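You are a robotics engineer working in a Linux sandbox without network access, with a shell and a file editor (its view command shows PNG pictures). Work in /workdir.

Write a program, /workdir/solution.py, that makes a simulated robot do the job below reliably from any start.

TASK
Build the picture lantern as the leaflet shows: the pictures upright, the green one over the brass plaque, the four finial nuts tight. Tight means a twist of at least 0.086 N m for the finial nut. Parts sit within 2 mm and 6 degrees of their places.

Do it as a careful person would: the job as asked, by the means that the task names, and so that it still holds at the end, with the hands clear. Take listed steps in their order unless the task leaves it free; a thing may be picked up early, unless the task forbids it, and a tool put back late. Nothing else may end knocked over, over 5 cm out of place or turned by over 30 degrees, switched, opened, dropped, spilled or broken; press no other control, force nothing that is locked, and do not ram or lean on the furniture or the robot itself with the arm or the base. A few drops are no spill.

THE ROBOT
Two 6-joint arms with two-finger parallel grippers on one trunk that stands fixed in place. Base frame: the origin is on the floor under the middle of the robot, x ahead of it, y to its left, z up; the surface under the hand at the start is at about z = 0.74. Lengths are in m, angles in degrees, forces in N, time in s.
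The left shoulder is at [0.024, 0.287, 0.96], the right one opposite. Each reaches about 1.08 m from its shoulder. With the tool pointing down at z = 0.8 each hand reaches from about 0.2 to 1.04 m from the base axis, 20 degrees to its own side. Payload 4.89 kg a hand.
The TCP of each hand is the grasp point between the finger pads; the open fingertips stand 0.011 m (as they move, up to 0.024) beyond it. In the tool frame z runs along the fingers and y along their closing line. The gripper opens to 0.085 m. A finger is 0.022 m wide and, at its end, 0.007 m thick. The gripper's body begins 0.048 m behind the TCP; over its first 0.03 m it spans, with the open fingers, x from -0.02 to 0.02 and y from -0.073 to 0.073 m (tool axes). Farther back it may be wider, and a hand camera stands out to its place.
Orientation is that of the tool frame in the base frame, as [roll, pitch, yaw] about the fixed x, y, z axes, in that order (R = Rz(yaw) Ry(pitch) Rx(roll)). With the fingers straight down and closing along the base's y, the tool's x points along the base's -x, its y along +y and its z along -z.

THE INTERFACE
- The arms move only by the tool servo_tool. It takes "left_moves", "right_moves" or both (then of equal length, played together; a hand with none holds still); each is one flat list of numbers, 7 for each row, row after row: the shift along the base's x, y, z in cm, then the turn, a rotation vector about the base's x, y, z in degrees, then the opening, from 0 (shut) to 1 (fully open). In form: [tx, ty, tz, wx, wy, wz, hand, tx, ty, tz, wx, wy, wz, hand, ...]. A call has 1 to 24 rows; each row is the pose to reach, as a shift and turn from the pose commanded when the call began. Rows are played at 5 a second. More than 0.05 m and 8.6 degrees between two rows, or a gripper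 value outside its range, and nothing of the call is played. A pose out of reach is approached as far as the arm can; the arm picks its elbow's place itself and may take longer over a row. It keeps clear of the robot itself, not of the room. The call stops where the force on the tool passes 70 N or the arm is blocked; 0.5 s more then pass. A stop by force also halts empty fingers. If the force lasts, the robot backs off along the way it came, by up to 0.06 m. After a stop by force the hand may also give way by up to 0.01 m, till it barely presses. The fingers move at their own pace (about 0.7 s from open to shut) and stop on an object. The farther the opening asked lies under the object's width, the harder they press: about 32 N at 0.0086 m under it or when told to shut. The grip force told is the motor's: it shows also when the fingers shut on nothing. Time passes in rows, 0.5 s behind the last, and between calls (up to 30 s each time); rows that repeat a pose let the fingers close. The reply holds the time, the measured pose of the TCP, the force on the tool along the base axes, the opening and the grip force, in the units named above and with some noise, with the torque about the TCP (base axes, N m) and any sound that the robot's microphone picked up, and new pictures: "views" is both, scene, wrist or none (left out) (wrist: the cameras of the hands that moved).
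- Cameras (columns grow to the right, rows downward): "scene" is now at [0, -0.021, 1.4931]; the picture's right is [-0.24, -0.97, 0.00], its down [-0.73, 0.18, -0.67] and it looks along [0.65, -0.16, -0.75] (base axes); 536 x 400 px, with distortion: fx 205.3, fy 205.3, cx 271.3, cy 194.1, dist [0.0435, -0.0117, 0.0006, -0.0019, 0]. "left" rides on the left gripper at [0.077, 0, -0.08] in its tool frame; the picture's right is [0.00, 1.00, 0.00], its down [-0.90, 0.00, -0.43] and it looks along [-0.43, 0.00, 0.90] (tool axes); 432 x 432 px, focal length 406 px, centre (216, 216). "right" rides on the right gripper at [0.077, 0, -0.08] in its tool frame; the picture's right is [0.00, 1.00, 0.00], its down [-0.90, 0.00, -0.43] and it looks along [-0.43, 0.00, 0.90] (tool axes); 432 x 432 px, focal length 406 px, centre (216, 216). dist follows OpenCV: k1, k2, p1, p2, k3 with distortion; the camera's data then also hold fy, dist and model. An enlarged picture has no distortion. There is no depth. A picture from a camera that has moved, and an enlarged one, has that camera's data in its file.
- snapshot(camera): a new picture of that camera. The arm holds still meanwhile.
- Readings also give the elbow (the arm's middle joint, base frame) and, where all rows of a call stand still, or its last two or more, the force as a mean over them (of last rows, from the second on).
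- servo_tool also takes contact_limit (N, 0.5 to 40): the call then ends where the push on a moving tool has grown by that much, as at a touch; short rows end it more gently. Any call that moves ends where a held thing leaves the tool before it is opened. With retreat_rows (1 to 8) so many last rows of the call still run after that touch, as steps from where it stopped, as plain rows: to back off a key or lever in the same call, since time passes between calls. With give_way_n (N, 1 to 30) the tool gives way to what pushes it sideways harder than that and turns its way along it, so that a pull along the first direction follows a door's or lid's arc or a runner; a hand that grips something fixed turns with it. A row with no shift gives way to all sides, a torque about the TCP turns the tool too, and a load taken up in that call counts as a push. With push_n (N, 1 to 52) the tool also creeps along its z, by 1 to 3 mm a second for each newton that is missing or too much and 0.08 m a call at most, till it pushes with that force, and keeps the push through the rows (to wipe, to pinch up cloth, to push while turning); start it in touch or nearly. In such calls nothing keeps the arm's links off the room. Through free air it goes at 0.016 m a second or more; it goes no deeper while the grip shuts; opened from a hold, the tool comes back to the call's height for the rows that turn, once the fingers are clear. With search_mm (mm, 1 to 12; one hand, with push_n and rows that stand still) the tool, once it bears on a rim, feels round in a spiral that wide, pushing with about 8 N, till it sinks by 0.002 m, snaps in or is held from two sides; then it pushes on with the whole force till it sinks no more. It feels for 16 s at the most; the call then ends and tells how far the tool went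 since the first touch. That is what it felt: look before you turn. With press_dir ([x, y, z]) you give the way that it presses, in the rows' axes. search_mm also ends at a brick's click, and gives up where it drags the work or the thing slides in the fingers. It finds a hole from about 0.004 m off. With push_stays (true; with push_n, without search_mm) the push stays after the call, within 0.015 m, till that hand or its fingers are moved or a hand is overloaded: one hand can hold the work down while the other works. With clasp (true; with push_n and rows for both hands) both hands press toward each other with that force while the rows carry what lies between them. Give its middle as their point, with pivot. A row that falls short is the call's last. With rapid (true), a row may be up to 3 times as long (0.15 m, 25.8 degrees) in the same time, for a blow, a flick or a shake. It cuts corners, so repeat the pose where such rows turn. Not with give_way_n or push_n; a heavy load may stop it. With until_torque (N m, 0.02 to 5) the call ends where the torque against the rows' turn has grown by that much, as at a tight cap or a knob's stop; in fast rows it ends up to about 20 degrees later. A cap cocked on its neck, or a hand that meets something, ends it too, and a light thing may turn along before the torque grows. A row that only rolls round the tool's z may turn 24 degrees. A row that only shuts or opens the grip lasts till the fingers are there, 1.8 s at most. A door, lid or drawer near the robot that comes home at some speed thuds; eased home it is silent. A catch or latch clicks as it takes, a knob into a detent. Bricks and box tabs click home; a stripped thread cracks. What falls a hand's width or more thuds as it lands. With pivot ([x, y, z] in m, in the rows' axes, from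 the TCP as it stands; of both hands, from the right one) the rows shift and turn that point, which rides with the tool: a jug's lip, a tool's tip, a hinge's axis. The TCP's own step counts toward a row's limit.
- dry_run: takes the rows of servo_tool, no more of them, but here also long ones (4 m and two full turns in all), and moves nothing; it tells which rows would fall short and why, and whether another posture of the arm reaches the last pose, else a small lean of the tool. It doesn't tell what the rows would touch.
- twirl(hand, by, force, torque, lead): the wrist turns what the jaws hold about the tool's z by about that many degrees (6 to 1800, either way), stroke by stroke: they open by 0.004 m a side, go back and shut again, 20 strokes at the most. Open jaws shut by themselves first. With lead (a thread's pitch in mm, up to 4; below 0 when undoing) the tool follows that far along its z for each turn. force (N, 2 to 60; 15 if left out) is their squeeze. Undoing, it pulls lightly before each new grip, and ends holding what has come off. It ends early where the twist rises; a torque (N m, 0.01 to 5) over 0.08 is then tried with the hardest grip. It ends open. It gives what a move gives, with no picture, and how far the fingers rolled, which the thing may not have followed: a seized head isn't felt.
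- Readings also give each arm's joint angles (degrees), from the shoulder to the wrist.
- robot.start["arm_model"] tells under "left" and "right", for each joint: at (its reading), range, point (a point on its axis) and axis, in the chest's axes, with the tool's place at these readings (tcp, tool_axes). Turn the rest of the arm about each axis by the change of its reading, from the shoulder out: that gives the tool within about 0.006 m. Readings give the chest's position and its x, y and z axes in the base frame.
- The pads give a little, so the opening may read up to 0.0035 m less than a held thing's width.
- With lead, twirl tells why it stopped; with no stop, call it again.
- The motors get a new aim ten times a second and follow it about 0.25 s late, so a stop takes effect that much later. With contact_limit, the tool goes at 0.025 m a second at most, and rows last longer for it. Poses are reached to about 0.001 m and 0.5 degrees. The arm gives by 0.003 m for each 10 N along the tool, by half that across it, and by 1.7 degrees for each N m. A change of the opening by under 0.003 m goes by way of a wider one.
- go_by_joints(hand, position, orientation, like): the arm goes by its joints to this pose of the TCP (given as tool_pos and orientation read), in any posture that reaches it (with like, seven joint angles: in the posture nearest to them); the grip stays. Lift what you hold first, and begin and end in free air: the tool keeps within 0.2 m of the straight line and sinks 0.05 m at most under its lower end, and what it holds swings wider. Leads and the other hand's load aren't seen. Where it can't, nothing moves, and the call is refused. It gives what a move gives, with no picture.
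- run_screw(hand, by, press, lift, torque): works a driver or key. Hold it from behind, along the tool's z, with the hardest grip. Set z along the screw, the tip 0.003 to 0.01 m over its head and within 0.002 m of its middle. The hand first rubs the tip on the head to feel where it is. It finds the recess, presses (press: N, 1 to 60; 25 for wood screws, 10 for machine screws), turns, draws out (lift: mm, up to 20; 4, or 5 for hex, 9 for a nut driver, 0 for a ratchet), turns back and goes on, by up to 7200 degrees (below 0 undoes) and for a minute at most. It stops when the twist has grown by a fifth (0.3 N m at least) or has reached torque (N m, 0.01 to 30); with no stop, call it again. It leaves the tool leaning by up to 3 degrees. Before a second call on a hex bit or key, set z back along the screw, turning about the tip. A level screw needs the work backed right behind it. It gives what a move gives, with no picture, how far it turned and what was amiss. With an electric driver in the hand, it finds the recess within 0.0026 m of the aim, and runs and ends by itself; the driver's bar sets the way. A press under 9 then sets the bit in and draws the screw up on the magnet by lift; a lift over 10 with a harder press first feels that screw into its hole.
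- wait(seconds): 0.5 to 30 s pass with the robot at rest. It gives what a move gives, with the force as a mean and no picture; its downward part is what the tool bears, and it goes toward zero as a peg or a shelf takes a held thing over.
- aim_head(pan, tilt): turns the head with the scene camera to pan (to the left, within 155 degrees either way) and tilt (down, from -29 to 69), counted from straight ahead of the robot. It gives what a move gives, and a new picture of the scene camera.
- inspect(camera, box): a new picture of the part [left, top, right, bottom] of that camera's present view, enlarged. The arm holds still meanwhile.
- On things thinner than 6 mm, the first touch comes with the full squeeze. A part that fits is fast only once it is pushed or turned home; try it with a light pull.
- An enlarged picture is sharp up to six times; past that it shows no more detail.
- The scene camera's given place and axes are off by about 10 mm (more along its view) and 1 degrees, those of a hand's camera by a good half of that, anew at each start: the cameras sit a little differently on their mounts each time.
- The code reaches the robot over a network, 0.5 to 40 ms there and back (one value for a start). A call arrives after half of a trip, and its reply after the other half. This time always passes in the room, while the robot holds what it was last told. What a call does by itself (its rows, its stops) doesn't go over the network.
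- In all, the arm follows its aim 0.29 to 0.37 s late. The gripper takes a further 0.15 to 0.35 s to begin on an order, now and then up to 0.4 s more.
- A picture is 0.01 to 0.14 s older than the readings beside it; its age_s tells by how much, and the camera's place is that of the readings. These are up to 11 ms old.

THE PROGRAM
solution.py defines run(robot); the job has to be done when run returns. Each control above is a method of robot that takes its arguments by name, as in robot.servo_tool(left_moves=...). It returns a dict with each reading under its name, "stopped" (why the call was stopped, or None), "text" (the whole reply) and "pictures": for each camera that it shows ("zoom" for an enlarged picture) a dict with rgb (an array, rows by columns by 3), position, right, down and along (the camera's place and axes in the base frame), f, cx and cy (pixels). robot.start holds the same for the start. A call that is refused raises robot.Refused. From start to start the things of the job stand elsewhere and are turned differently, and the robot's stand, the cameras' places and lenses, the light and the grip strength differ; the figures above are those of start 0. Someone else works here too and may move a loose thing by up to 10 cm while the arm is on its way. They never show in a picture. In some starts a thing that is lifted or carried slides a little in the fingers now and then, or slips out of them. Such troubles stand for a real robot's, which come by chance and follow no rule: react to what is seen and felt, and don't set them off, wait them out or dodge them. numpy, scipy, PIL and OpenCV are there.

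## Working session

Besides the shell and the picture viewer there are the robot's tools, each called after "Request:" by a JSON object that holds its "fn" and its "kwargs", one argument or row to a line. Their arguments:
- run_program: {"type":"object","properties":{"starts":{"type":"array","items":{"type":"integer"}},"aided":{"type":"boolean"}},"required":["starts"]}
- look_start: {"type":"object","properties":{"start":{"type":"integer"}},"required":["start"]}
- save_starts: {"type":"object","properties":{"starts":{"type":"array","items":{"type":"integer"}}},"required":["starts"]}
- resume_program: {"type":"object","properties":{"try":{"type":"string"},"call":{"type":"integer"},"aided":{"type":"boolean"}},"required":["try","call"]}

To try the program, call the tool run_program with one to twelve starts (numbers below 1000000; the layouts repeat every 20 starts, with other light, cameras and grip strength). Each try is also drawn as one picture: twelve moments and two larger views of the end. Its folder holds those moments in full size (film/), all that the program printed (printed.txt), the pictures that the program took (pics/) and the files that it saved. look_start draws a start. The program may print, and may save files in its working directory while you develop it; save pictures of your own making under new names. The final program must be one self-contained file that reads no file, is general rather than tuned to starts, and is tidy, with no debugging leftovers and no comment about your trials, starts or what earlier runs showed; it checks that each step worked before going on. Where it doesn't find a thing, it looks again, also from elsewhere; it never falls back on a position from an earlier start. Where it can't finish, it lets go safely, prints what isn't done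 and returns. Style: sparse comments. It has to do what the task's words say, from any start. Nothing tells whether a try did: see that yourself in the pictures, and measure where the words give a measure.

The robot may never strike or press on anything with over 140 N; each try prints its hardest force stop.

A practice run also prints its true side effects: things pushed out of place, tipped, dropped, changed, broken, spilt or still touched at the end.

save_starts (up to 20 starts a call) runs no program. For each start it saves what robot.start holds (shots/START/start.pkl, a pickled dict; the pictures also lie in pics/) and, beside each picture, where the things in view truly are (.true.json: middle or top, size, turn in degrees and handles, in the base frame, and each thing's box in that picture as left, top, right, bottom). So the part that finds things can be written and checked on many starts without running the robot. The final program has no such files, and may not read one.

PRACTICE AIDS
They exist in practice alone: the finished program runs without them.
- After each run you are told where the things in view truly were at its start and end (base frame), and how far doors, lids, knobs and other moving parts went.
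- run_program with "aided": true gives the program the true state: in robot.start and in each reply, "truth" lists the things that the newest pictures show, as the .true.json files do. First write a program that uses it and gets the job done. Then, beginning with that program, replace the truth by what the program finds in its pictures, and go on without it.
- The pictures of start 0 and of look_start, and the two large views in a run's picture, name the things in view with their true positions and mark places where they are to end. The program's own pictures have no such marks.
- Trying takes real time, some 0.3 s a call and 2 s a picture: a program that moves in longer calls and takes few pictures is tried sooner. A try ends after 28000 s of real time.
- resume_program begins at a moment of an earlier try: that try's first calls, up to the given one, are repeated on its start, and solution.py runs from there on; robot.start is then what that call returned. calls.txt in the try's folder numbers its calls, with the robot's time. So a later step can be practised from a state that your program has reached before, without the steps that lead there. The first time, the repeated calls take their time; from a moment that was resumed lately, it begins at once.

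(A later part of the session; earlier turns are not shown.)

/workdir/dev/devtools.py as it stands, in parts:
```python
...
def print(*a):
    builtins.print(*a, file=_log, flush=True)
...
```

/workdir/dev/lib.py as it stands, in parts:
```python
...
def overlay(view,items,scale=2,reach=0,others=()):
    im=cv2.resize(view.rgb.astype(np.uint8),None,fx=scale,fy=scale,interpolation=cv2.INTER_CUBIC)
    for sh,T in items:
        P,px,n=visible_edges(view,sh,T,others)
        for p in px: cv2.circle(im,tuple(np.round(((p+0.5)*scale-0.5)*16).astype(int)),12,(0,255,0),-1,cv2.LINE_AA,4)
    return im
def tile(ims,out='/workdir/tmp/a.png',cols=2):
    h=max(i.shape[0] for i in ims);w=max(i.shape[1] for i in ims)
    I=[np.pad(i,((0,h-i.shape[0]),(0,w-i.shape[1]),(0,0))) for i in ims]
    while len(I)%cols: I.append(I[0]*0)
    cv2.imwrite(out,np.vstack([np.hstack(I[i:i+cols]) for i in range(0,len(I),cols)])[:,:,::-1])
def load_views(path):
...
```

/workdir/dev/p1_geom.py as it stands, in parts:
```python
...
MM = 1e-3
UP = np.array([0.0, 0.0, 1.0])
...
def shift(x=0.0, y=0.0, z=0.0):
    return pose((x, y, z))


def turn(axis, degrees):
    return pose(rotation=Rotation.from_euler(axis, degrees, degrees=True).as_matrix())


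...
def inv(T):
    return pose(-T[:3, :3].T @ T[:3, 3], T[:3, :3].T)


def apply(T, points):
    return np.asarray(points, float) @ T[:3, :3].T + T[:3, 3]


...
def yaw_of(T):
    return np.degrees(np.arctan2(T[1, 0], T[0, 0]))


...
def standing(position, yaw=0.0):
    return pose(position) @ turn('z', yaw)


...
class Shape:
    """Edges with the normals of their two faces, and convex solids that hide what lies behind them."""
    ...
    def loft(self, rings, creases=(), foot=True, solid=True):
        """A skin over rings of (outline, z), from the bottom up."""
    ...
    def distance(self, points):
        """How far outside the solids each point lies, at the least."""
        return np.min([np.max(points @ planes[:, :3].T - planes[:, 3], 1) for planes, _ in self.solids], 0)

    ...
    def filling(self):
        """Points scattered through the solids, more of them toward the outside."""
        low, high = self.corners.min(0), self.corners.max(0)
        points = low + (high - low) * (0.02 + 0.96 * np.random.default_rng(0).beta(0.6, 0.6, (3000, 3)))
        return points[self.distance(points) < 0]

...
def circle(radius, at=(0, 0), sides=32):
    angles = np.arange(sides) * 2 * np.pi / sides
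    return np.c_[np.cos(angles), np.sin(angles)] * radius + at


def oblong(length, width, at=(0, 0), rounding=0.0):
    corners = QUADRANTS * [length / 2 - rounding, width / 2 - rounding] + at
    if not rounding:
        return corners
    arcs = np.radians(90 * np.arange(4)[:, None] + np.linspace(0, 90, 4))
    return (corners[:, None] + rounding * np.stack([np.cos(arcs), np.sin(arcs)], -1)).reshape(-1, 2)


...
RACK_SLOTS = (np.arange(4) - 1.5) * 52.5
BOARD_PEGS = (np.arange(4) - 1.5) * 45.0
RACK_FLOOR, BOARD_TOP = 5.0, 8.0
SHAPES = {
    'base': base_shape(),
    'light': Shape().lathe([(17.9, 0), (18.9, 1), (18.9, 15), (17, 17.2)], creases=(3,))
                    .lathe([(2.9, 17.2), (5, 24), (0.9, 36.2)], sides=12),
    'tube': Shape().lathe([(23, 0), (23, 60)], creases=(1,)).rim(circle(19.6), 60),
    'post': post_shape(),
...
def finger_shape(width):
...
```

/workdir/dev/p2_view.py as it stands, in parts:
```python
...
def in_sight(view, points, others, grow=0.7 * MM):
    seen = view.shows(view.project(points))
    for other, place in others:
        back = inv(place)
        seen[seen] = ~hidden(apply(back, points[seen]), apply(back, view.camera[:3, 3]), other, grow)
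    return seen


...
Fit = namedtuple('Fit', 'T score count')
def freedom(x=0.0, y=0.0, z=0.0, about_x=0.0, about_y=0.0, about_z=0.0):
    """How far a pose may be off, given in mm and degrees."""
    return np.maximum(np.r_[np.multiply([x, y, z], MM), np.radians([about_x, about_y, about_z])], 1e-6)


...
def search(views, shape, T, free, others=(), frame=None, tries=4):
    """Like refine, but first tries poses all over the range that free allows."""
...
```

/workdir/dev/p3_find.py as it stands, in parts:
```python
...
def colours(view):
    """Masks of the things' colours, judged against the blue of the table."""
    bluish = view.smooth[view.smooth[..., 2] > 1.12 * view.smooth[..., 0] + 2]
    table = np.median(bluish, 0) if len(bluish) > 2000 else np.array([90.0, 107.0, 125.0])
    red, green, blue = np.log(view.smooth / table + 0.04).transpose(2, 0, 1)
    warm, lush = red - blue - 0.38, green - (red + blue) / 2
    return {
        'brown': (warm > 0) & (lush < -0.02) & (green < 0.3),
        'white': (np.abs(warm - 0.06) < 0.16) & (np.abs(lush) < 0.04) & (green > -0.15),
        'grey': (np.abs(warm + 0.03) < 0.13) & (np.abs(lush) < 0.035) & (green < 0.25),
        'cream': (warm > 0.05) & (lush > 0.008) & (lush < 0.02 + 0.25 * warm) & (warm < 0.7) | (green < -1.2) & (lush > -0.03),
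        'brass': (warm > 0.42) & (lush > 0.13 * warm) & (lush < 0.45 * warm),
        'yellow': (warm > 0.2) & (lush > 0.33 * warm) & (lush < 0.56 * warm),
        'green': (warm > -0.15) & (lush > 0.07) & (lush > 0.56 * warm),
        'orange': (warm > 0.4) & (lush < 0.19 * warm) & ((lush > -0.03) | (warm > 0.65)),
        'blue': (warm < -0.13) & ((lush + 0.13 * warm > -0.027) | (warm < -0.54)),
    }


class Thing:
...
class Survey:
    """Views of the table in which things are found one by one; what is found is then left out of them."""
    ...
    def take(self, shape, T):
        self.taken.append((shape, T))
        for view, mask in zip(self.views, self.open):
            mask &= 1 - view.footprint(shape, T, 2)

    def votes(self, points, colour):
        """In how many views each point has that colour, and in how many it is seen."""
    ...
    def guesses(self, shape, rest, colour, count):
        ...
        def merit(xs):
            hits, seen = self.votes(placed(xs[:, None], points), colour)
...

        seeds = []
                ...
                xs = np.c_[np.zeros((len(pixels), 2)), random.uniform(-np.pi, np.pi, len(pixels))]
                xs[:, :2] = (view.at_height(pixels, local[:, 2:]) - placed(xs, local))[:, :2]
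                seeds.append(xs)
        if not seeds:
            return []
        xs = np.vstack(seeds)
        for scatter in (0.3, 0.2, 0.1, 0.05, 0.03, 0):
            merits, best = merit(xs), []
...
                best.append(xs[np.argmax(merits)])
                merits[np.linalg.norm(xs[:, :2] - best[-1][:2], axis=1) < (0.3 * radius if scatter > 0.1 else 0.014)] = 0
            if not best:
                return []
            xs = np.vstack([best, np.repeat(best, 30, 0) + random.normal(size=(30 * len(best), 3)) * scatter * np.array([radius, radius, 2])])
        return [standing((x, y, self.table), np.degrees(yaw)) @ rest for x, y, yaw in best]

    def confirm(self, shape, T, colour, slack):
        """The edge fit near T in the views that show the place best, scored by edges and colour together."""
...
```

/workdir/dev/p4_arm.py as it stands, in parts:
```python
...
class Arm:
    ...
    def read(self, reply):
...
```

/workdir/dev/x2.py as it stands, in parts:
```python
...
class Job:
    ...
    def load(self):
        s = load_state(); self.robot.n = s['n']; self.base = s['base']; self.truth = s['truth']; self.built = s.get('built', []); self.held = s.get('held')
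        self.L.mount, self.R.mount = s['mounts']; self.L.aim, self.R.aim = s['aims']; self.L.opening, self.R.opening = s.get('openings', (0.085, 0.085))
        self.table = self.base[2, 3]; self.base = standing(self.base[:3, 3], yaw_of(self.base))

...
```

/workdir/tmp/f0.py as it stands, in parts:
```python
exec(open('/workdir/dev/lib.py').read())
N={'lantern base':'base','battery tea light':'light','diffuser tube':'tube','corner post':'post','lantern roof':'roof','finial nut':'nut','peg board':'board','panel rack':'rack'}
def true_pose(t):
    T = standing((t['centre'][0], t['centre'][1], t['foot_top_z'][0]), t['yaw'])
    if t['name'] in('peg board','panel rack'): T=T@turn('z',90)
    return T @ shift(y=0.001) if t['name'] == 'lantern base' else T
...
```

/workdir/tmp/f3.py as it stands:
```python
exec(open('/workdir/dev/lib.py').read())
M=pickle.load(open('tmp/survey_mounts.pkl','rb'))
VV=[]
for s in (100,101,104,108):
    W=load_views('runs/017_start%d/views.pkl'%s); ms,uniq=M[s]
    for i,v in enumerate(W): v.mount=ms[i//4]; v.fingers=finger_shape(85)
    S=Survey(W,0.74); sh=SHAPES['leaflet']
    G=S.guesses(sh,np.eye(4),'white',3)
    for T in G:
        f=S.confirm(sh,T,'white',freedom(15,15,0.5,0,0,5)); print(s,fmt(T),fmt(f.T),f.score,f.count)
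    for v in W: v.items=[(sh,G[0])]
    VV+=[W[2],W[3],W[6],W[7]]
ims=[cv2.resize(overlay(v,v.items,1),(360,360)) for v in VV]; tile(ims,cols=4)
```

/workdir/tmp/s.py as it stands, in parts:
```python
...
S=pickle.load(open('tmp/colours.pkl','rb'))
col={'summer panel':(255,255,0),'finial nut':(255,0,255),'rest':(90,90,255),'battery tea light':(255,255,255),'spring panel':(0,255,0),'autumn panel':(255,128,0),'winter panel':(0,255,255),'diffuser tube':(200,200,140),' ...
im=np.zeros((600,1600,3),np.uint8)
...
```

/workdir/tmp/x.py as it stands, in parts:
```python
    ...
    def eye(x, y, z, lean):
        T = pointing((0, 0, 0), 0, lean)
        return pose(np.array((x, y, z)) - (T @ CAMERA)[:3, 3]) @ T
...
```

View /workdir/tmp/a.png

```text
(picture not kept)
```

```bash
cd /workdir && python3 - <<'E'
s=open('dev/p3_find.py').read()
s=s.replace('''            share = [hits[:, part].sum(1) / (seen[:, part].sum(1) + 10) for part in (slice(len(inner)), slice(len(inner), None))]
            return share[0] - 0.5 * share[1]
''','''            inside, outside = (np.s_[:, :len(inner)], np.s_[:, len(inner):])
            return ((2 * hits - seen)[inside].sum(1) / (seen[inside].sum(1) + 60)
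                    - hits[outside].sum(1) / (seen[outside].sum(1) + 30) + 1) / 2
''').replace("merits.max() > 0.15","merits.max() > 0.3")
open('dev/p3_find.py','w').write(s)
E
python3 tmp/f3.py; cat dev/p3_find.py | sed -n 25,130p
```

```text
100 [1015.4    54.27  740.  ] mm [  0.     0.   119.73] deg [1033.33   48.64  740.01] mm [ -0.   -0.  115.4] deg 0.18125052969814323 49
100 [1024.34   43.25  740.  ] mm [  0.     0.   113.44] deg [1039.93   38.41  740.  ] mm [ -0.     0.   114.34] deg 0.17314640394784306 94
100 [1034.71   32.63  740.  ] mm [  0.     0.   110.52] deg [1051.64   29.94  740.01] mm [ -0.    -0.   105.82] deg 0.20900299850175175 44
101 [927.3  -16.53 740.  ] mm [   0.      0.   -115.95] deg [943.45 -20.41 740.03] mm [  -0.     -0.   -110.76] deg 0.22618023130753864 80
101 [926.56 -37.31 740.  ] mm [   0.      0.   -123.33] deg [948.97 -34.59 740.02] mm [   0.      0.   -115.16] deg 0.2210348138467711 77
101 [919.68 244.14 740.  ] mm [  0.     0.   105.71] deg [935.8  240.77 740.01] mm [  0.    -0.   108.86] deg 0.32379544226114104 167
104 [1028.22  309.36  740.  ] mm [ 0.    0.   96.83] deg [1048.17  289.21  739.99] mm [-0.   -0.   99.75] deg 0.21924770904398655 119
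104 [1025.07  268.49  740.  ] mm [ 0.    0.   78.14] deg [1038.36  243.53  740.  ] mm [ 0.   -0.   82.21] deg 0.16253378590527606 96
104 [1036.95  293.64  740.  ] mm [ 0.    0.   90.72] deg [1046.42  270.89  740.  ] mm [-0.   0.  90.8] deg 0.31345001260012306 96
108 [901.21  74.62 740.  ] mm [  0.   0. 116.] deg [905.97  77.81 740.  ] mm [  0.    -0.   121.07] deg 0.24314972674806853 103
108 [819.32 -30.13 740.  ] mm [   0.      0.   -179.96] deg [816.44 -13.62 739.87] mm [ -0.     0.   179.37] deg 0.28959704660747254 462
108 [904.35  90.03 740.  ] mm [  0.    0.  123.6] deg [906.12  77.13 740.  ] mm [  0.     0.   120.99] deg 0.24898695255959016 103
    def __init__(self, kind, colour, T):
        self.kind, self.colour, self.T = kind, colour, T
        self.shape = SHAPES[kind]

    def __str__(self):
        return f'{self.colour} {self.kind}' if self.kind == 'panel' else self.kind


class Survey:
    """Views of the table in which things are found one by one; what is found is then left out of them."""

    def __init__(self, views, table):
        self.views, self.table = views, table
        self.colours = [colours(view) for view in views]
        for view in views:
            view.blind = view.footprint(view.fingers, view.tool, 6)
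        self.open = [1 - view.blind for view in views]
        self.taken = []

    def take(self, shape, T):
        self.taken.append((shape, T))
        for view, mask in zip(self.views, self.open):
            mask &= 1 - view.footprint(shape, T, 2)

    def votes(self, points, colour):
        """In how many views each point has that colour, and in how many it is seen."""
        hits, seen = np.zeros((2,) + points.shape[:-1])
        for view, masks, mask in zip(self.views, self.colours, self.open):
            column, row = np.moveaxis(np.clip(view.project(points) + 1.5, 0, view.size + 1).astype(np.int32), -1, 0)
            verdict = np.pad(mask * (1 + masks[colour]), 1)[row, column]
            hits, seen = hits + (verdict == 2), seen + (verdict > 0)
        return hits, seen

    def guesses(self, shape, rest, colour, count):
        """Poses on the table at which the shape, resting so, is filled with the colour and not ringed by it."""
        random = np.random.default_rng(0)
        inner = apply(rest, shape.filling[:80]) + self.table * UP
        around = circle(1, sides=64)
        outline = apply(rest, shape.corners)[:, :2]
        ring = outline[np.argmax(around @ outline.T, 1)] + 0.008 * around
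        along = np.cumsum(np.linalg.norm(ring - np.roll(ring, 1, 0), axis=1))
        ring = [np.interp(np.arange(40) / 40 * along[-1], along, column, period=along[-1]) for column in ring.T]
        points = np.vstack([inner, np.column_stack(ring + [np.full(40, inner[:, 2].min())])])
        radius = np.linalg.norm(outline, axis=1).max()

        def placed(xs, local):
            flat = (local[..., 0] + 1j * local[..., 1]) * np.exp(1j * xs[..., 2]) + xs[..., 0] + 1j * xs[..., 1]
            return np.stack([flat.real, flat.imag, local[..., 2] + 0 * flat.real], -1)

        def merit(xs):
            hits, seen = self.votes(placed(xs[:, None], points), colour)
            inside, outside = (np.s_[:, :len(inner)], np.s_[:, len(inner):])
            return ((2 * hits - seen)[inside].sum(1) / (seen[inside].sum(1) + 60)
                    - hits[outside].sum(1) / (seen[outside].sum(1) + 30) + 1) / 2

        seeds = []
        for view, masks, mask in zip(self.views, self.colours, self.open):
            patches, labels = cv2.connectedComponents(cv2.morphologyEx(mask * masks[colour], cv2.MORPH_OPEN, np.ones((2, 2))))
            pixels = np.argwhere(labels)
            weights = np.bincount(labels.ravel())[labels[labels > 0]] ** -0.5
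            if len(pixels):
                pixels = random.choice(pixels[:, ::-1], min(500, 2 * len(pixels)), p=weights / weights.sum())
                local = random.choice(inner, len(pixels))
                xs = np.c_[np.zeros((len(pixels), 2)), random.uniform(-np.pi, np.pi, len(pixels))]
                xs[:, :2] = (view.at_height(pixels, local[:, 2:]) - placed(xs, local))[:, :2]
                seeds.append(xs)
        if not seeds:
            return []
        xs = np.vstack(seeds)
        for scatter in (0.3, 0.2, 0.1, 0.05, 0.03, 0):
            merits, best = merit(xs), []
            while merits.max() > 0.3 and len(best) < (3 * count + 10 if scatter else count):
                best.append(xs[np.argmax(merits)])
                merits[np.linalg.norm(xs[:, :2] - best[-1][:2], axis=1) < (0.3 * radius if scatter > 0.1 else 0.014)] = 0
            if not best:
                return []
            xs = np.vstack([best, np.repeat(best, 30, 0) + random.normal(size=(30 * len(best), 3)) * scatter * np.array([radius, radius, 2])])
        return [standing((x, y, self.table), np.degrees(yaw)) @ rest for x, y, yaw in best]

    def confirm(self, shape, T, colour, slack):
        """The edge fit near T in the views that show the place best, scored by edges and colour together."""
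        points = apply(T, shape.filling[:200])
        shares = np.array([in_sight(view, points, self.taken).mean() for view in self.views])
        views = [self.views[k] for k in np.argsort(-shares)[:3] if shares[k] > 0.7 * shares.max()]
        fit = search(views, shape, T, slack, self.taken, standing(points.mean(0), yaw_of(T)), tries=2)
        hits, seen = self.votes(apply(fit.T, shape.filling[:200]), colour)
        return Fit(fit.T, fit.score * np.sqrt(hits.sum() / (seen.sum() + 40)) * min(1, fit.count / 12), fit.count)

    def find(self, kind, colour, rests, count=1, slack=5):
        shape = SHAPES[kind]
        free = freedom(slack, slack, 0.5, 2 * (kind == 'panel'), 0, 10)
        fits = [self.confirm(shape, T, colour, free) for rest in rests for T in self.guesses(shape, rest, colour, count + 2)]
        self.debug = fits
        found = []
        for fit in sorted(fits, key=lambda fit: -fit.score):
            points = apply(fit.T, shape.filling[:200])
            free_space = all(np.mean(other.distance(apply(inv(T), points)) < 0) < 0.25 for other, T in self.taken)
            if fit.score > 0.38 and free_space and len(found) < count:
                found.append(Thing(kind, colour, fit.T))
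                found[-1].score = fit.score
                self.take(shape, fit.T)
        return found


def resting(kind):
    return [shift(z={'panel': RACK_FLOOR, 'post': BOARD_TOP}.get(kind, 0) * MM)]
```

```bash
cd /workdir && python3 - <<'E'
s=open('dev/p3_find.py').read()
a=s.index('    def guesses'); b=s.index('        def placed')
s=s[:a]+'''    def guesses(self, inner, outer, colour, count):
        """Places on the table at which the inner points have the colour and the outer ones have not."""
        random = np.random.default_rng(0)
        inner, outer = inner + self.table * UP, outer + self.table * UP
        points = np.vstack([inner, outer])
        radius = np.linalg.norm(inner[:, :2], axis=1).max()

'''+s[b:]
s=s.replace("np.degrees(yaw)) @ rest for x, y, yaw in best]","np.degrees(yaw)) for x, y, yaw in best]")
a=s.index('    def confirm')
s=s[:a]+'''    def confirm(self, shape, T, colour, free):
        """The edge fit near T in the views that show the place best, scored by edges and colour together."""
        points = apply(T, shape.filling[:200])
        shares = np.array([in_sight(view, points, self.taken).mean() for view in self.views])
        views = [self.views[k] for k in np.argsort(-shares)[:3] if shares[k] > 0.7 * shares.max()]
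        fit = search(views, shape, T, free, self.taken, standing(points.mean(0), yaw_of(T)), tries=2)
        return Fit(fit.T, fit.score * np.sqrt(self.share(shape, fit.T, colour)) * min(1, fit.count / 12), fit.count)

    def share(self, shape, T, colour):
        hits, seen = self.votes(apply(T, shape.filling[:200]), colour)
        return hits.sum() / (seen.sum() + 40)

    def keep(self, kind, colour, fits, count):
        shape, found = SHAPES[kind], []
        self.debug = fits
        for fit in sorted(fits, key=lambda fit: -fit.score):
            points = apply(fit.T, shape.filling[:200])
            vacant = all(np.mean(other.distance(apply(inv(T), points)) < 0) < 0.35 for other, T in self.taken)
            if fit.score > 0.38 and vacant and len(found) < count:
                found.append(Thing(kind, colour, fit.T))
                found[-1].score = fit.score
                self.take(shape, fit.T)
        return found

    def find(self, kind, colour, count=1, slack=5, rest=np.eye(4)):
        shape = SHAPES[kind]
        guesses = self.guesses(apply(rest, shape.filling[:80]), ring_round(shape, rest), colour, count + 2)
        fits = [self.confirm(shape, T @ rest, colour, freedom(slack, slack, 0.5, 0, 0, 8)) for T in guesses]
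        return self.keep(kind, colour, fits, count)

    def find_leaflet(self):
        along = np.linspace(-0.195, 0.195, 40)
        inner = np.vstack([np.c_[np.full(40, 0.27 * z - 0.07), along, np.full(40, z)] for z in (0.006, 0.02)])
        outer = np.vstack([np.c_[np.full(40, -0.075), along, np.zeros(40)], inner[[0, 39, 40, 79] * 3] * (1, 1.08, 1)])
        guesses = [T for T in self.guesses(inner, outer, 'white', 8) if abs(yaw_of(T)) < 60]
        for T in guesses[:1]:
            self.take(SHAPES['leaflet'], T)
        return [Thing('leaflet', 'white', T) for T in guesses[:1]]

    def find_holder(self, holder):
        """The rack or the board with the parts that stand in it."""
        shape = SHAPES[holder]
        kind, places, height, tints = HOLDERS[holder]
        best = 0, []
        for T in self.guesses(shape.filling[:80], ring_round(shape), 'any', 3):
            fit = self.confirm(shape, T, 'any', freedom(6, 6, 0.5, 0, 0, 3))
            slots = [fit.T @ shift(0, place * MM, height * MM) for place in places]
            filled = sum(max(self.share(SHAPES[kind], slot, tint) for tint in tints) for slot in slots)
            best = max(best, (fit.score + 0.1 * filled, fit, slots), key=lambda entry: entry[0])
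        if best[0] < 0.4:
            return []
        _, fit, slots = best
        found = [Thing(holder, 'grey', fit.T)]
        found[0].score = fit.score
        free = freedom(3, 2, 0.5, 2, 0, 3)
        for slot in slots:
            tint = max(tints, key=lambda tint: self.share(SHAPES[kind], slot, tint))
            found += self.keep(kind, tint, [self.confirm(SHAPES[kind], slot, tint, free)], 1)
        self.take(shape, fit.T)
        return found


HOLDERS = {'rack': ('panel', RACK_SLOTS, RACK_FLOOR, ('blue', 'orange', 'yellow', 'green')),
           'board': ('post', BOARD_PEGS, BOARD_TOP, ('brown',))}


def ring_round(shape, rest=np.eye(4)):
    around = circle(1, sides=64)
    outline = apply(rest, shape.corners)[:, :2]
    ring = outline[np.argmax(around @ outline.T, 1)] + 0.008 * around
    along = np.cumsum(np.linalg.norm(ring - np.roll(ring, 1, 0), axis=1))
    x, y = (np.interp(np.arange(40) / 40 * along[-1], along, column, period=along[-1]) for column in ring.T)
    return np.c_[x, y, np.full(40, 0.002)]
'''
s=s.replace("        'blue': (warm < -0.13) & ((lush + 0.13 * warm > -0.027) | (warm < -0.54)),\n","        'blue': (warm < -0.13) & ((lush + 0.13 * warm > -0.027) | (warm < -0.54)),\n        'any': (warm > -0.16) | (lush + 0.13 * warm > -0.027) | (warm < -0.54),\n")
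s=s.replace("        'grey': (np.abs(warm + 0.03) < 0.13) & (np.abs(lush) < 0.035) & (green < 0.25),\n","")
open('dev/p3_find.py','w').write(s)
E
cat > tmp/f1.py <<'E'
exec(open('/workdir/dev/lib.py').read())
N={'lantern base':'base','battery tea light':'light','diffuser tube':'tube','corner post':'post','lantern roof':'roof','finial nut':'nut','peg board':'board','panel rack':'rack','summer panel':'yellow panel','winter panel':'blue panel','spring panel':'green panel','autumn panel':'orange panel'}
def true_pose(t):
    T = standing((t['centre'][0], t['centre'][1], t['foot_top_z'][0]), t['yaw'])
    if t['name'] in('peg board','panel rack'): T=T@turn('z',90)
    return T @ shift(y=0.001) if t['name'] == 'lantern base' else T
M=pickle.load(open('tmp/survey_mounts.pkl','rb')); VV=[]
for s in map(int,sys.argv[1:]):
    W=load_views('runs/017_start%d/views.pkl'%s); ms,uniq=M[s]
    for i,v in enumerate(W): v.mount=ms[i//4]; v.fingers=finger_shape(85)
    t0=time.time(); S=Survey(W,0.74)
    F=S.find_leaflet()+S.find('base','brown')+S.find('roof','brown')+S.find_holder('rack')+S.find_holder('board')+S.find('tube','cream')+S.find('light','white')+S.find('nut','brass',4)
    line=[]
    for t in F:
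        tr=[true_pose(u) for u in uniq if N.get(u['name'])==str(t)]
        e=min([np.linalg.norm((t.T-X)[:3,3])*1000 for X in tr]+[999])
        line.append('%s %.2f%s'%(str(t).split()[0],getattr(t,'score',0),'(%.0f)'%e if 2.5<e<999 else ''))
    print(s,len(F),'%.0fs'%(time.time()-t0),' '.join(line),F[0].T[:2,3],round(yaw_of(F[0].T)))
    for v in W: v.items=S.taken
    VV+=[W[2],W[6]]
tile([cv2.resize(overlay(v,v.items,1),(340,340)) for v in VV],cols=5)
E
time python3 tmp/f1.py 100 101 102 103 104 105 106 107 108 109
```

```text
100 19 5s leaflet 0.00 base 0.80 roof 0.69 rack 0.66 yellow 0.64 blue 0.52(3) green 0.78 orange 0.70 board 0.73 post 0.72 post 0.67 post 0.68 post 0.73 tube 0.88 light 0.57 nut 0.71 nut 0.65 nut 0.65 nut 0.64 [ 0.939 -0.033] -2
101 19 6s leaflet 0.00 base 0.79 roof 0.74 rack 0.52 yellow 0.72 blue 0.66 green 0.72 orange 0.67 board 0.64 post 0.56 post 0.68 post 0.70 post 0.69 tube 0.80 light 0.55 nut 0.66 nut 0.66 nut 0.66 nut 0.65 [0.833 0.042] 3
102 19 5s leaflet 0.00 base 0.81 roof 0.76 rack 0.57 yellow 0.57 blue 0.56 green 0.73 orange 0.69(3) board 0.69 post 0.74 post 0.75 post 0.67 post 0.76 tube 0.86 light 0.61 nut 0.68 nut 0.68 nut 0.67 nut 0.65 [0.369 0.44 ] -1
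103 19 5s leaflet 0.00 base 0.80 roof 0.75 rack 0.50 yellow 0.62 blue 0.62 green 0.76 orange 0.76 board 0.70 post 0.76 post 0.78 post 0.71 post 0.72 tube 0.84 light 0.57 nut 0.70 nut 0.58 nut 0.57 nut 0.56 [0.925 0.009] 5
104 19 5s leaflet 0.00 base 0.80 roof 0.79 rack 0.73 yellow 0.74 blue 0.77 green 0.80 orange 0.73 board 0.75 post 0.67 post 0.71 post 0.79 post 0.78 tube 0.85 light 0.54 nut 0.73 nut 0.70 nut 0.67 nut 0.65 [0.916 0.121] 1
105 19 5s leaflet 0.00 base 0.81 roof 0.82 rack 0.68 yellow 0.78 blue 0.64 green 0.77(5) orange 0.76 board 0.66 post 0.75 post 0.67 post 0.69 post 0.73 tube 0.81 light 0.59 nut 0.75 nut 0.68 nut 0.66 nut 0.65 [0.384 0.507] 0
106 19 5s leaflet 0.00 base 0.78 roof 0.76 rack 0.62 yellow 0.70 blue 0.57 green 0.67(3) orange 0.75 board 0.68 post 0.65 post 0.66 post 0.77 post 0.61 tube 0.74 light 0.54 nut 0.66 nut 0.64 nut 0.59 nut 0.52 [0.927 0.132] -3
107 19 6s leaflet 0.00 base 0.81 roof 0.79 rack 0.60 orange 0.73(3) green 0.78 blue 0.68 yellow 0.77(5) board 0.68 post 0.71 post 0.74 post 0.78 post 0.78 tube 0.83 light 0.60 nut 0.74 nut 0.72 nut 0.66 nut 0.63 [0.856 0.149] 10
108 18 6s base 0.82 roof 0.82 rack 0.53 yellow 0.70 blue 0.58 green 0.70(3) orange 0.68 board 0.80 post 0.70 post 0.74 post 0.72 post 0.73 tube 0.88 light 0.53 nut 0.76 nut 0.73 nut 0.73 nut 0.68 [0.571 0.007] -118
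109 18 6s base 0.80 roof 0.74 rack 0.46 yellow 0.79 blue 0.65(3) green 0.77 orange 0.69(3) board 0.72 post 0.71 post 0.80 post 0.75 post 0.70 tube 0.78 light 0.60 nut 0.67 nut 0.63 nut 0.61 nut 0.60 [0.551 0.021] 160
real	0m55.690s
user	1m28.273s
sys	0m1.377s
```

View /workdir/tmp/a.png

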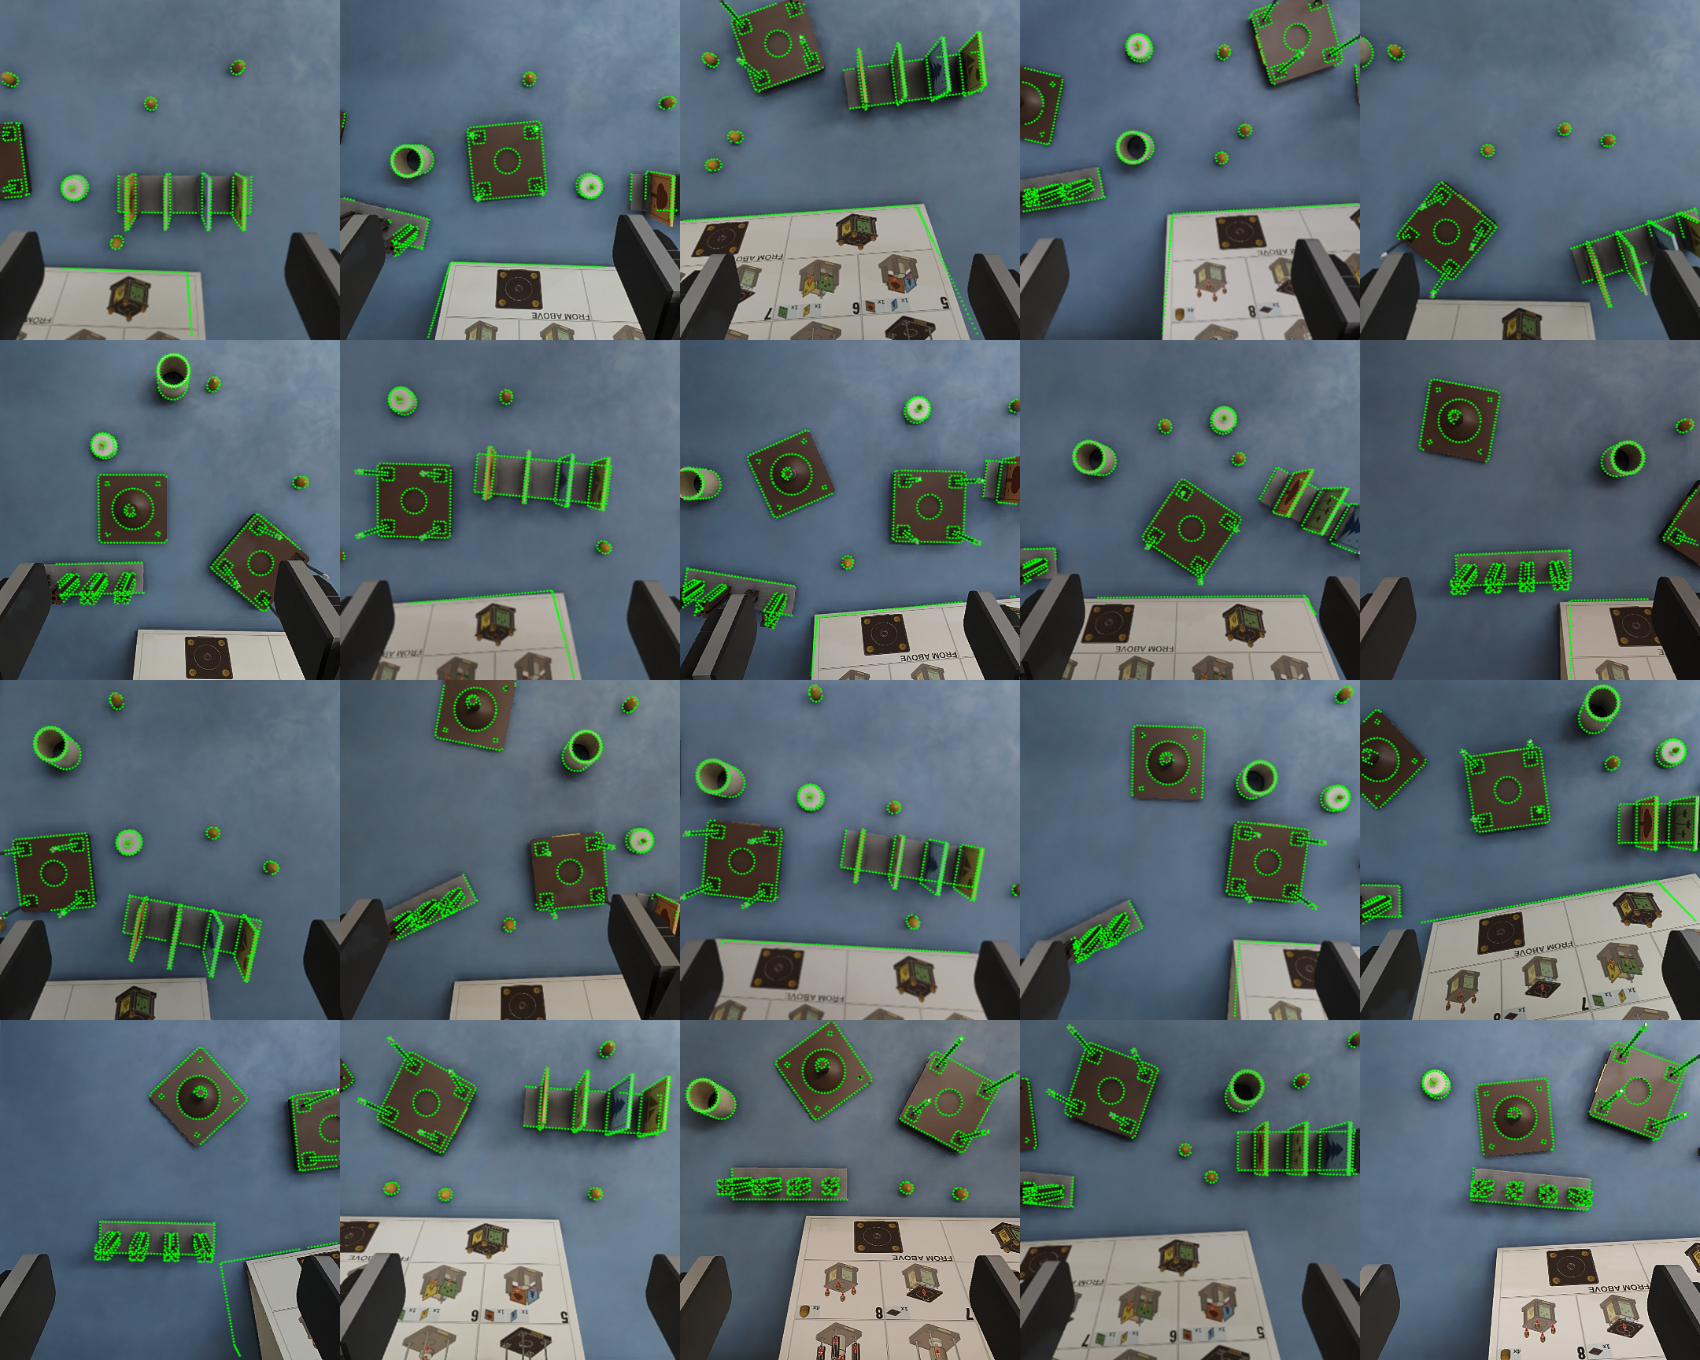

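```bash
cd /workdir && python3 - <<'E'
s=open('dev/p3_find.py').read()
s=s.replace("def guesses(self, inner, outer, colour, count):","def guesses(self, inner, outer, colour, count, swing=np.pi):")
s=s.replace("random.uniform(-np.pi, np.pi, len(pixels))","random.uniform(-swing, swing, len(pixels))")
s=s.replace("(0.3 * radius if scatter > 0.1 else 0.014)","max(0.3 * radius, 0.014 * (scatter <= 0.1))")
s=s.replace('''scatter * np.array([radius, radius, 2])])''','''scatter * np.array([radius, radius, 0.6 * swing])])''')
a=s.index('    def find_leaflet'); b=s.index('    def find_holder')
s=s[:a]+'''    def find_leaflet(self):
        """Goes by the sheet's foot, which faces the robot."""
        shape, along = SHAPES['leaflet'], np.linspace(-0.195, 0.195, 40)
        inner = np.vstack([np.c_[np.full(40, 0.27 * z - 0.07), along, np.full(40, z)] for z in (0.008, 0.03)])
        outer = np.vstack([np.c_[np.full(40, -0.078), along, np.zeros(40)], inner[[0, 39, 40, 79] * 3] * (1, 1.08, 1)])
        guesses = [T for T in self.guesses(inner, outer, 'white', 6, swing=0.4) if T[0, 3] > 0.5]
        fits = [self.confirm(shape, T, 'white', freedom(12, 40, 0, 0, 0, 3)) for T in guesses[:3]]
        return self.keep('leaflet', 'white', fits, 1, least=0.2)

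'''+s[b:]
s=s.replace("def keep(self, kind, colour, fits, count):","def keep(self, kind, colour, fits, count, least=0.38):").replace("fit.score > 0.38 and","fit.score > least and")
open('dev/p3_find.py','w').write(s)
E
sed -i "s/print(s,len(F),'%.0fs'%(time.time()-t0),' '.join(line)/print(s,len(F),'%.0fs'%(time.time()-t0),' '.join(l for l in line if '(' in l or 'leaf' in l or 'rack' in l)/" tmp/f1.py
time python3 tmp/f1.py 100 101 102 103 104 105 106 107 108 109
```

```text
100 19 5s leaflet 0.58 rack 0.66 blue 0.52(3) [ 0.939 -0.03 ] -2
101 19 5s leaflet 0.59 rack 0.52 [0.833 0.038] 4
102 19 5s leaflet 0.66 rack 0.57 orange 0.69(3) [0.98 0.01] -2
103 19 5s leaflet 0.57 rack 0.50 [0.925 0.016] 4
104 19 5s leaflet 0.77 rack 0.73 [0.918 0.124] 1
105 19 5s leaflet 0.58 rack 0.68 green 0.77(5) [ 0.989 -0.017] 1
106 19 5s leaflet 0.71 rack 0.62 green 0.67(3) [0.925 0.107] -3
107 19 5s leaflet 0.71 rack 0.59 yellow 0.77(5) orange 0.72(3) [0.849 0.196] 11
108 19 5s leaflet 0.29 rack 0.53 [ 0.817 -0.008] -1
109 19 5s leaflet 0.60 rack 0.46 blue 0.66(3) orange 0.69(3) [0.849 0.024] 3
real	0m52.374s
user	1m25.975s
sys	0m1.136s
```

View /workdir/tmp/a.png

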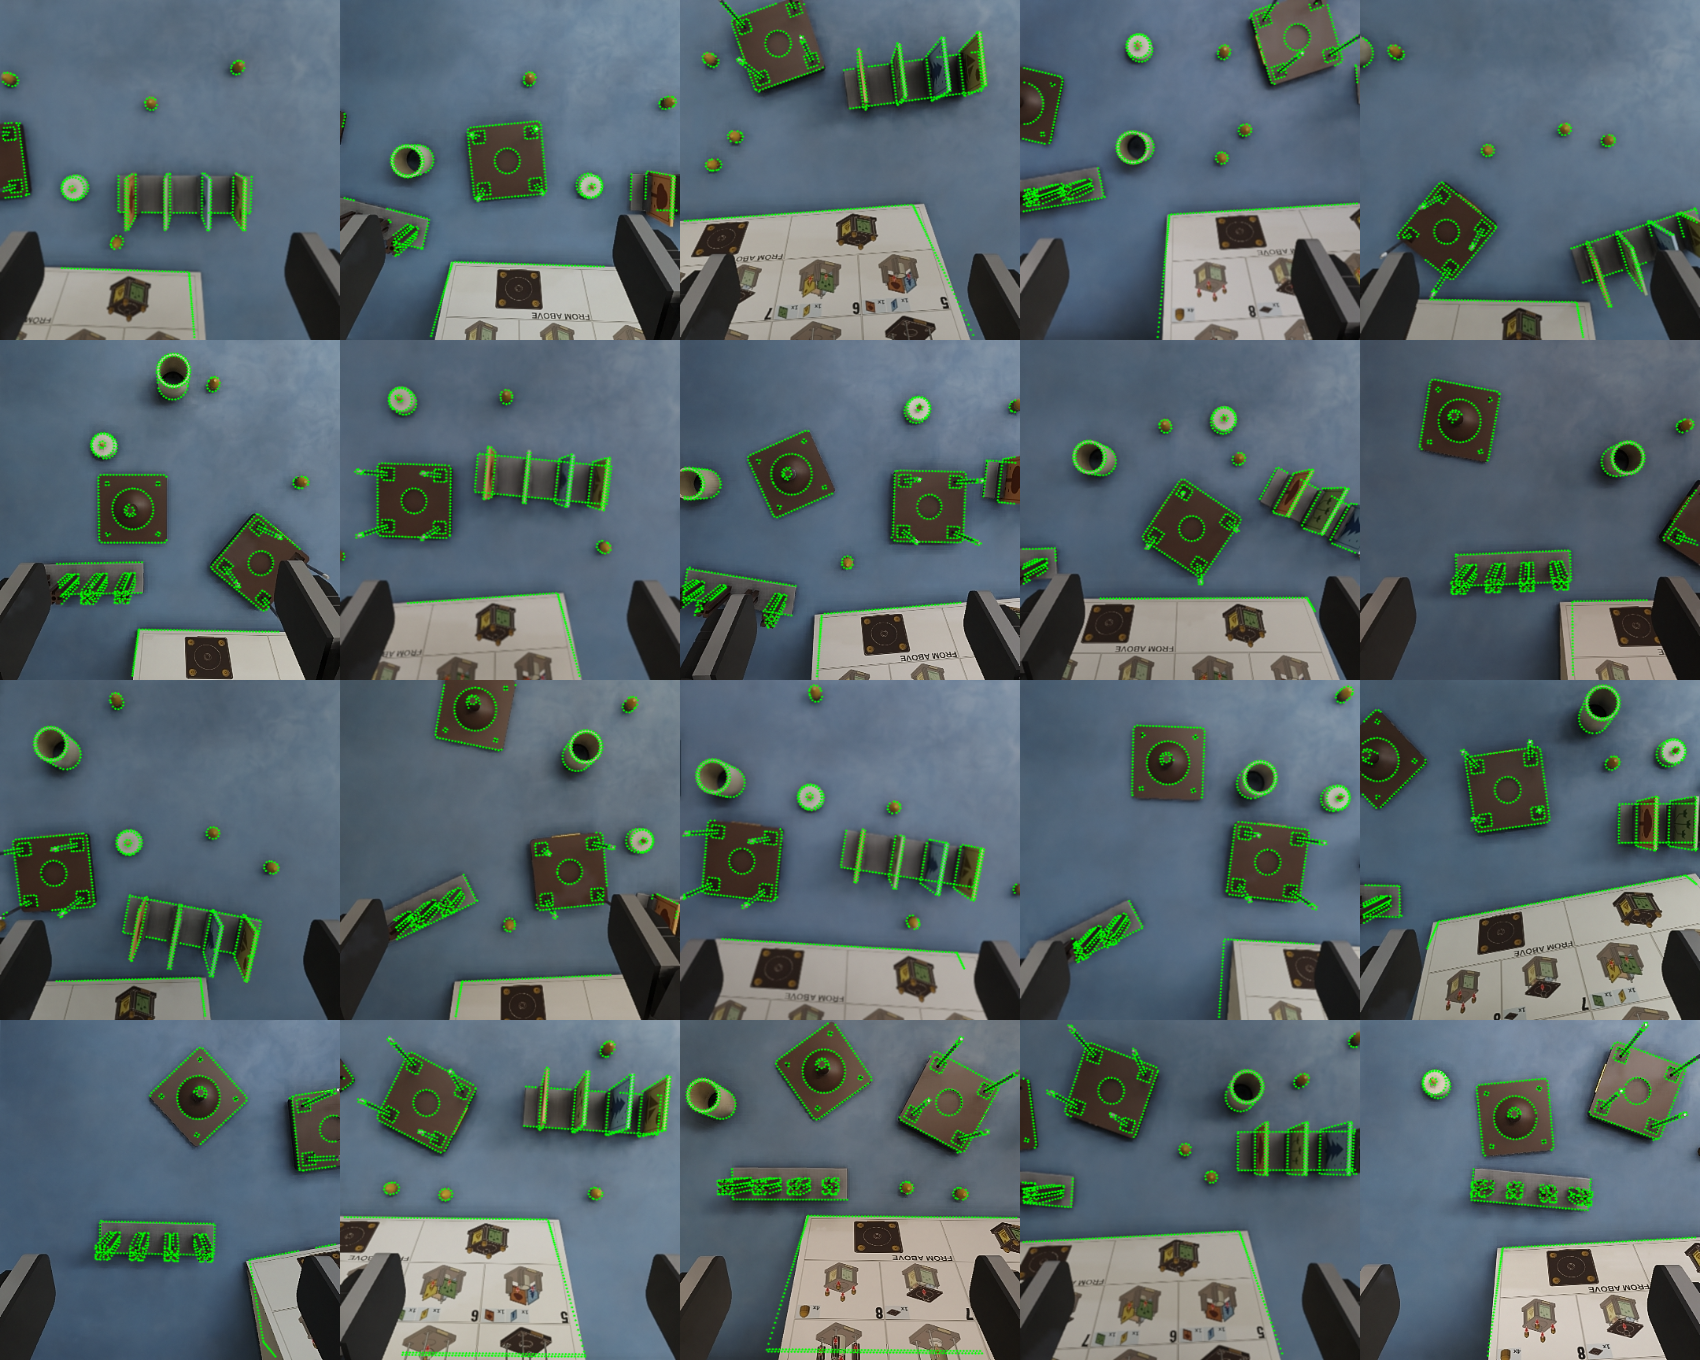

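```bash
cd /workdir && cat > tmp/f3.py <<'E'
exec(open('/workdir/dev/lib.py').read())
M=pickle.load(open('tmp/survey_mounts.pkl','rb'))
D=[]
for s in (101,107,108,109):
    W=load_views('runs/017_start%d/views.pkl'%s); ms,uniq=M[s]
    for i,v in enumerate(W): v.mount=ms[i//4]; v.fingers=finger_shape(85)
    S=Survey(W,0.74); T=S.find_leaflet()[0].T; D.append(([W[2],W[3],W[6],W[7]],T))
for w in (400,406,412,418):
    row=[]
    for lean in (15,18,20,22,25,28):
        d=400*np.tan(np.radians(lean))
        sh=Shape().loft([(oblong(2*d,w,(d-70,0)),0),(oblong(2,w,(d-70,0)),400)],creases=(1,))
        row.append(np.mean([search(V,sh,T,freedom(6,20,0,0,0,1.5),tries=2).score for V,T in D]))
    print(w,np.round(row,2))
import json
P=pickle.load(open('shots/8/start.pkl','rb'))['pictures']['scene']
cv2.imwrite('tmp/a.png',cv2.resize(P['rgb'][...,::-1],None,fx=2,fy=2,interpolation=cv2.INTER_CUBIC)); print({k:P[k] for k in P if k!='rgb'})
E
python3 tmp/f3.py
```

```text
400 [0.57 0.61 0.62 0.63 0.65 0.7 ]
406 [0.58 0.61 0.63 0.65 0.7  0.71]
412 [0.58 0.58 0.6  0.63 0.67 0.75]
418 [0.62 0.66 0.68 0.7  0.75 0.8 ]
{'position': array([-0.003,  0.002,  1.486]), 'right': array([ 0.021, -1.   ,  0.   ]), 'down': array([-0.802, -0.017, -0.597]), 'along': array([ 0.597,  0.013, -0.802]), 'f': 247.4, 'cx': 271.3, 'cy': 194.1, 'fy': 247.5, 'dist': array([ 0.043, -0.012,  0.001, -0.002,  0.   ]), 'model': 'radial', 'age_s': 0.017}
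```

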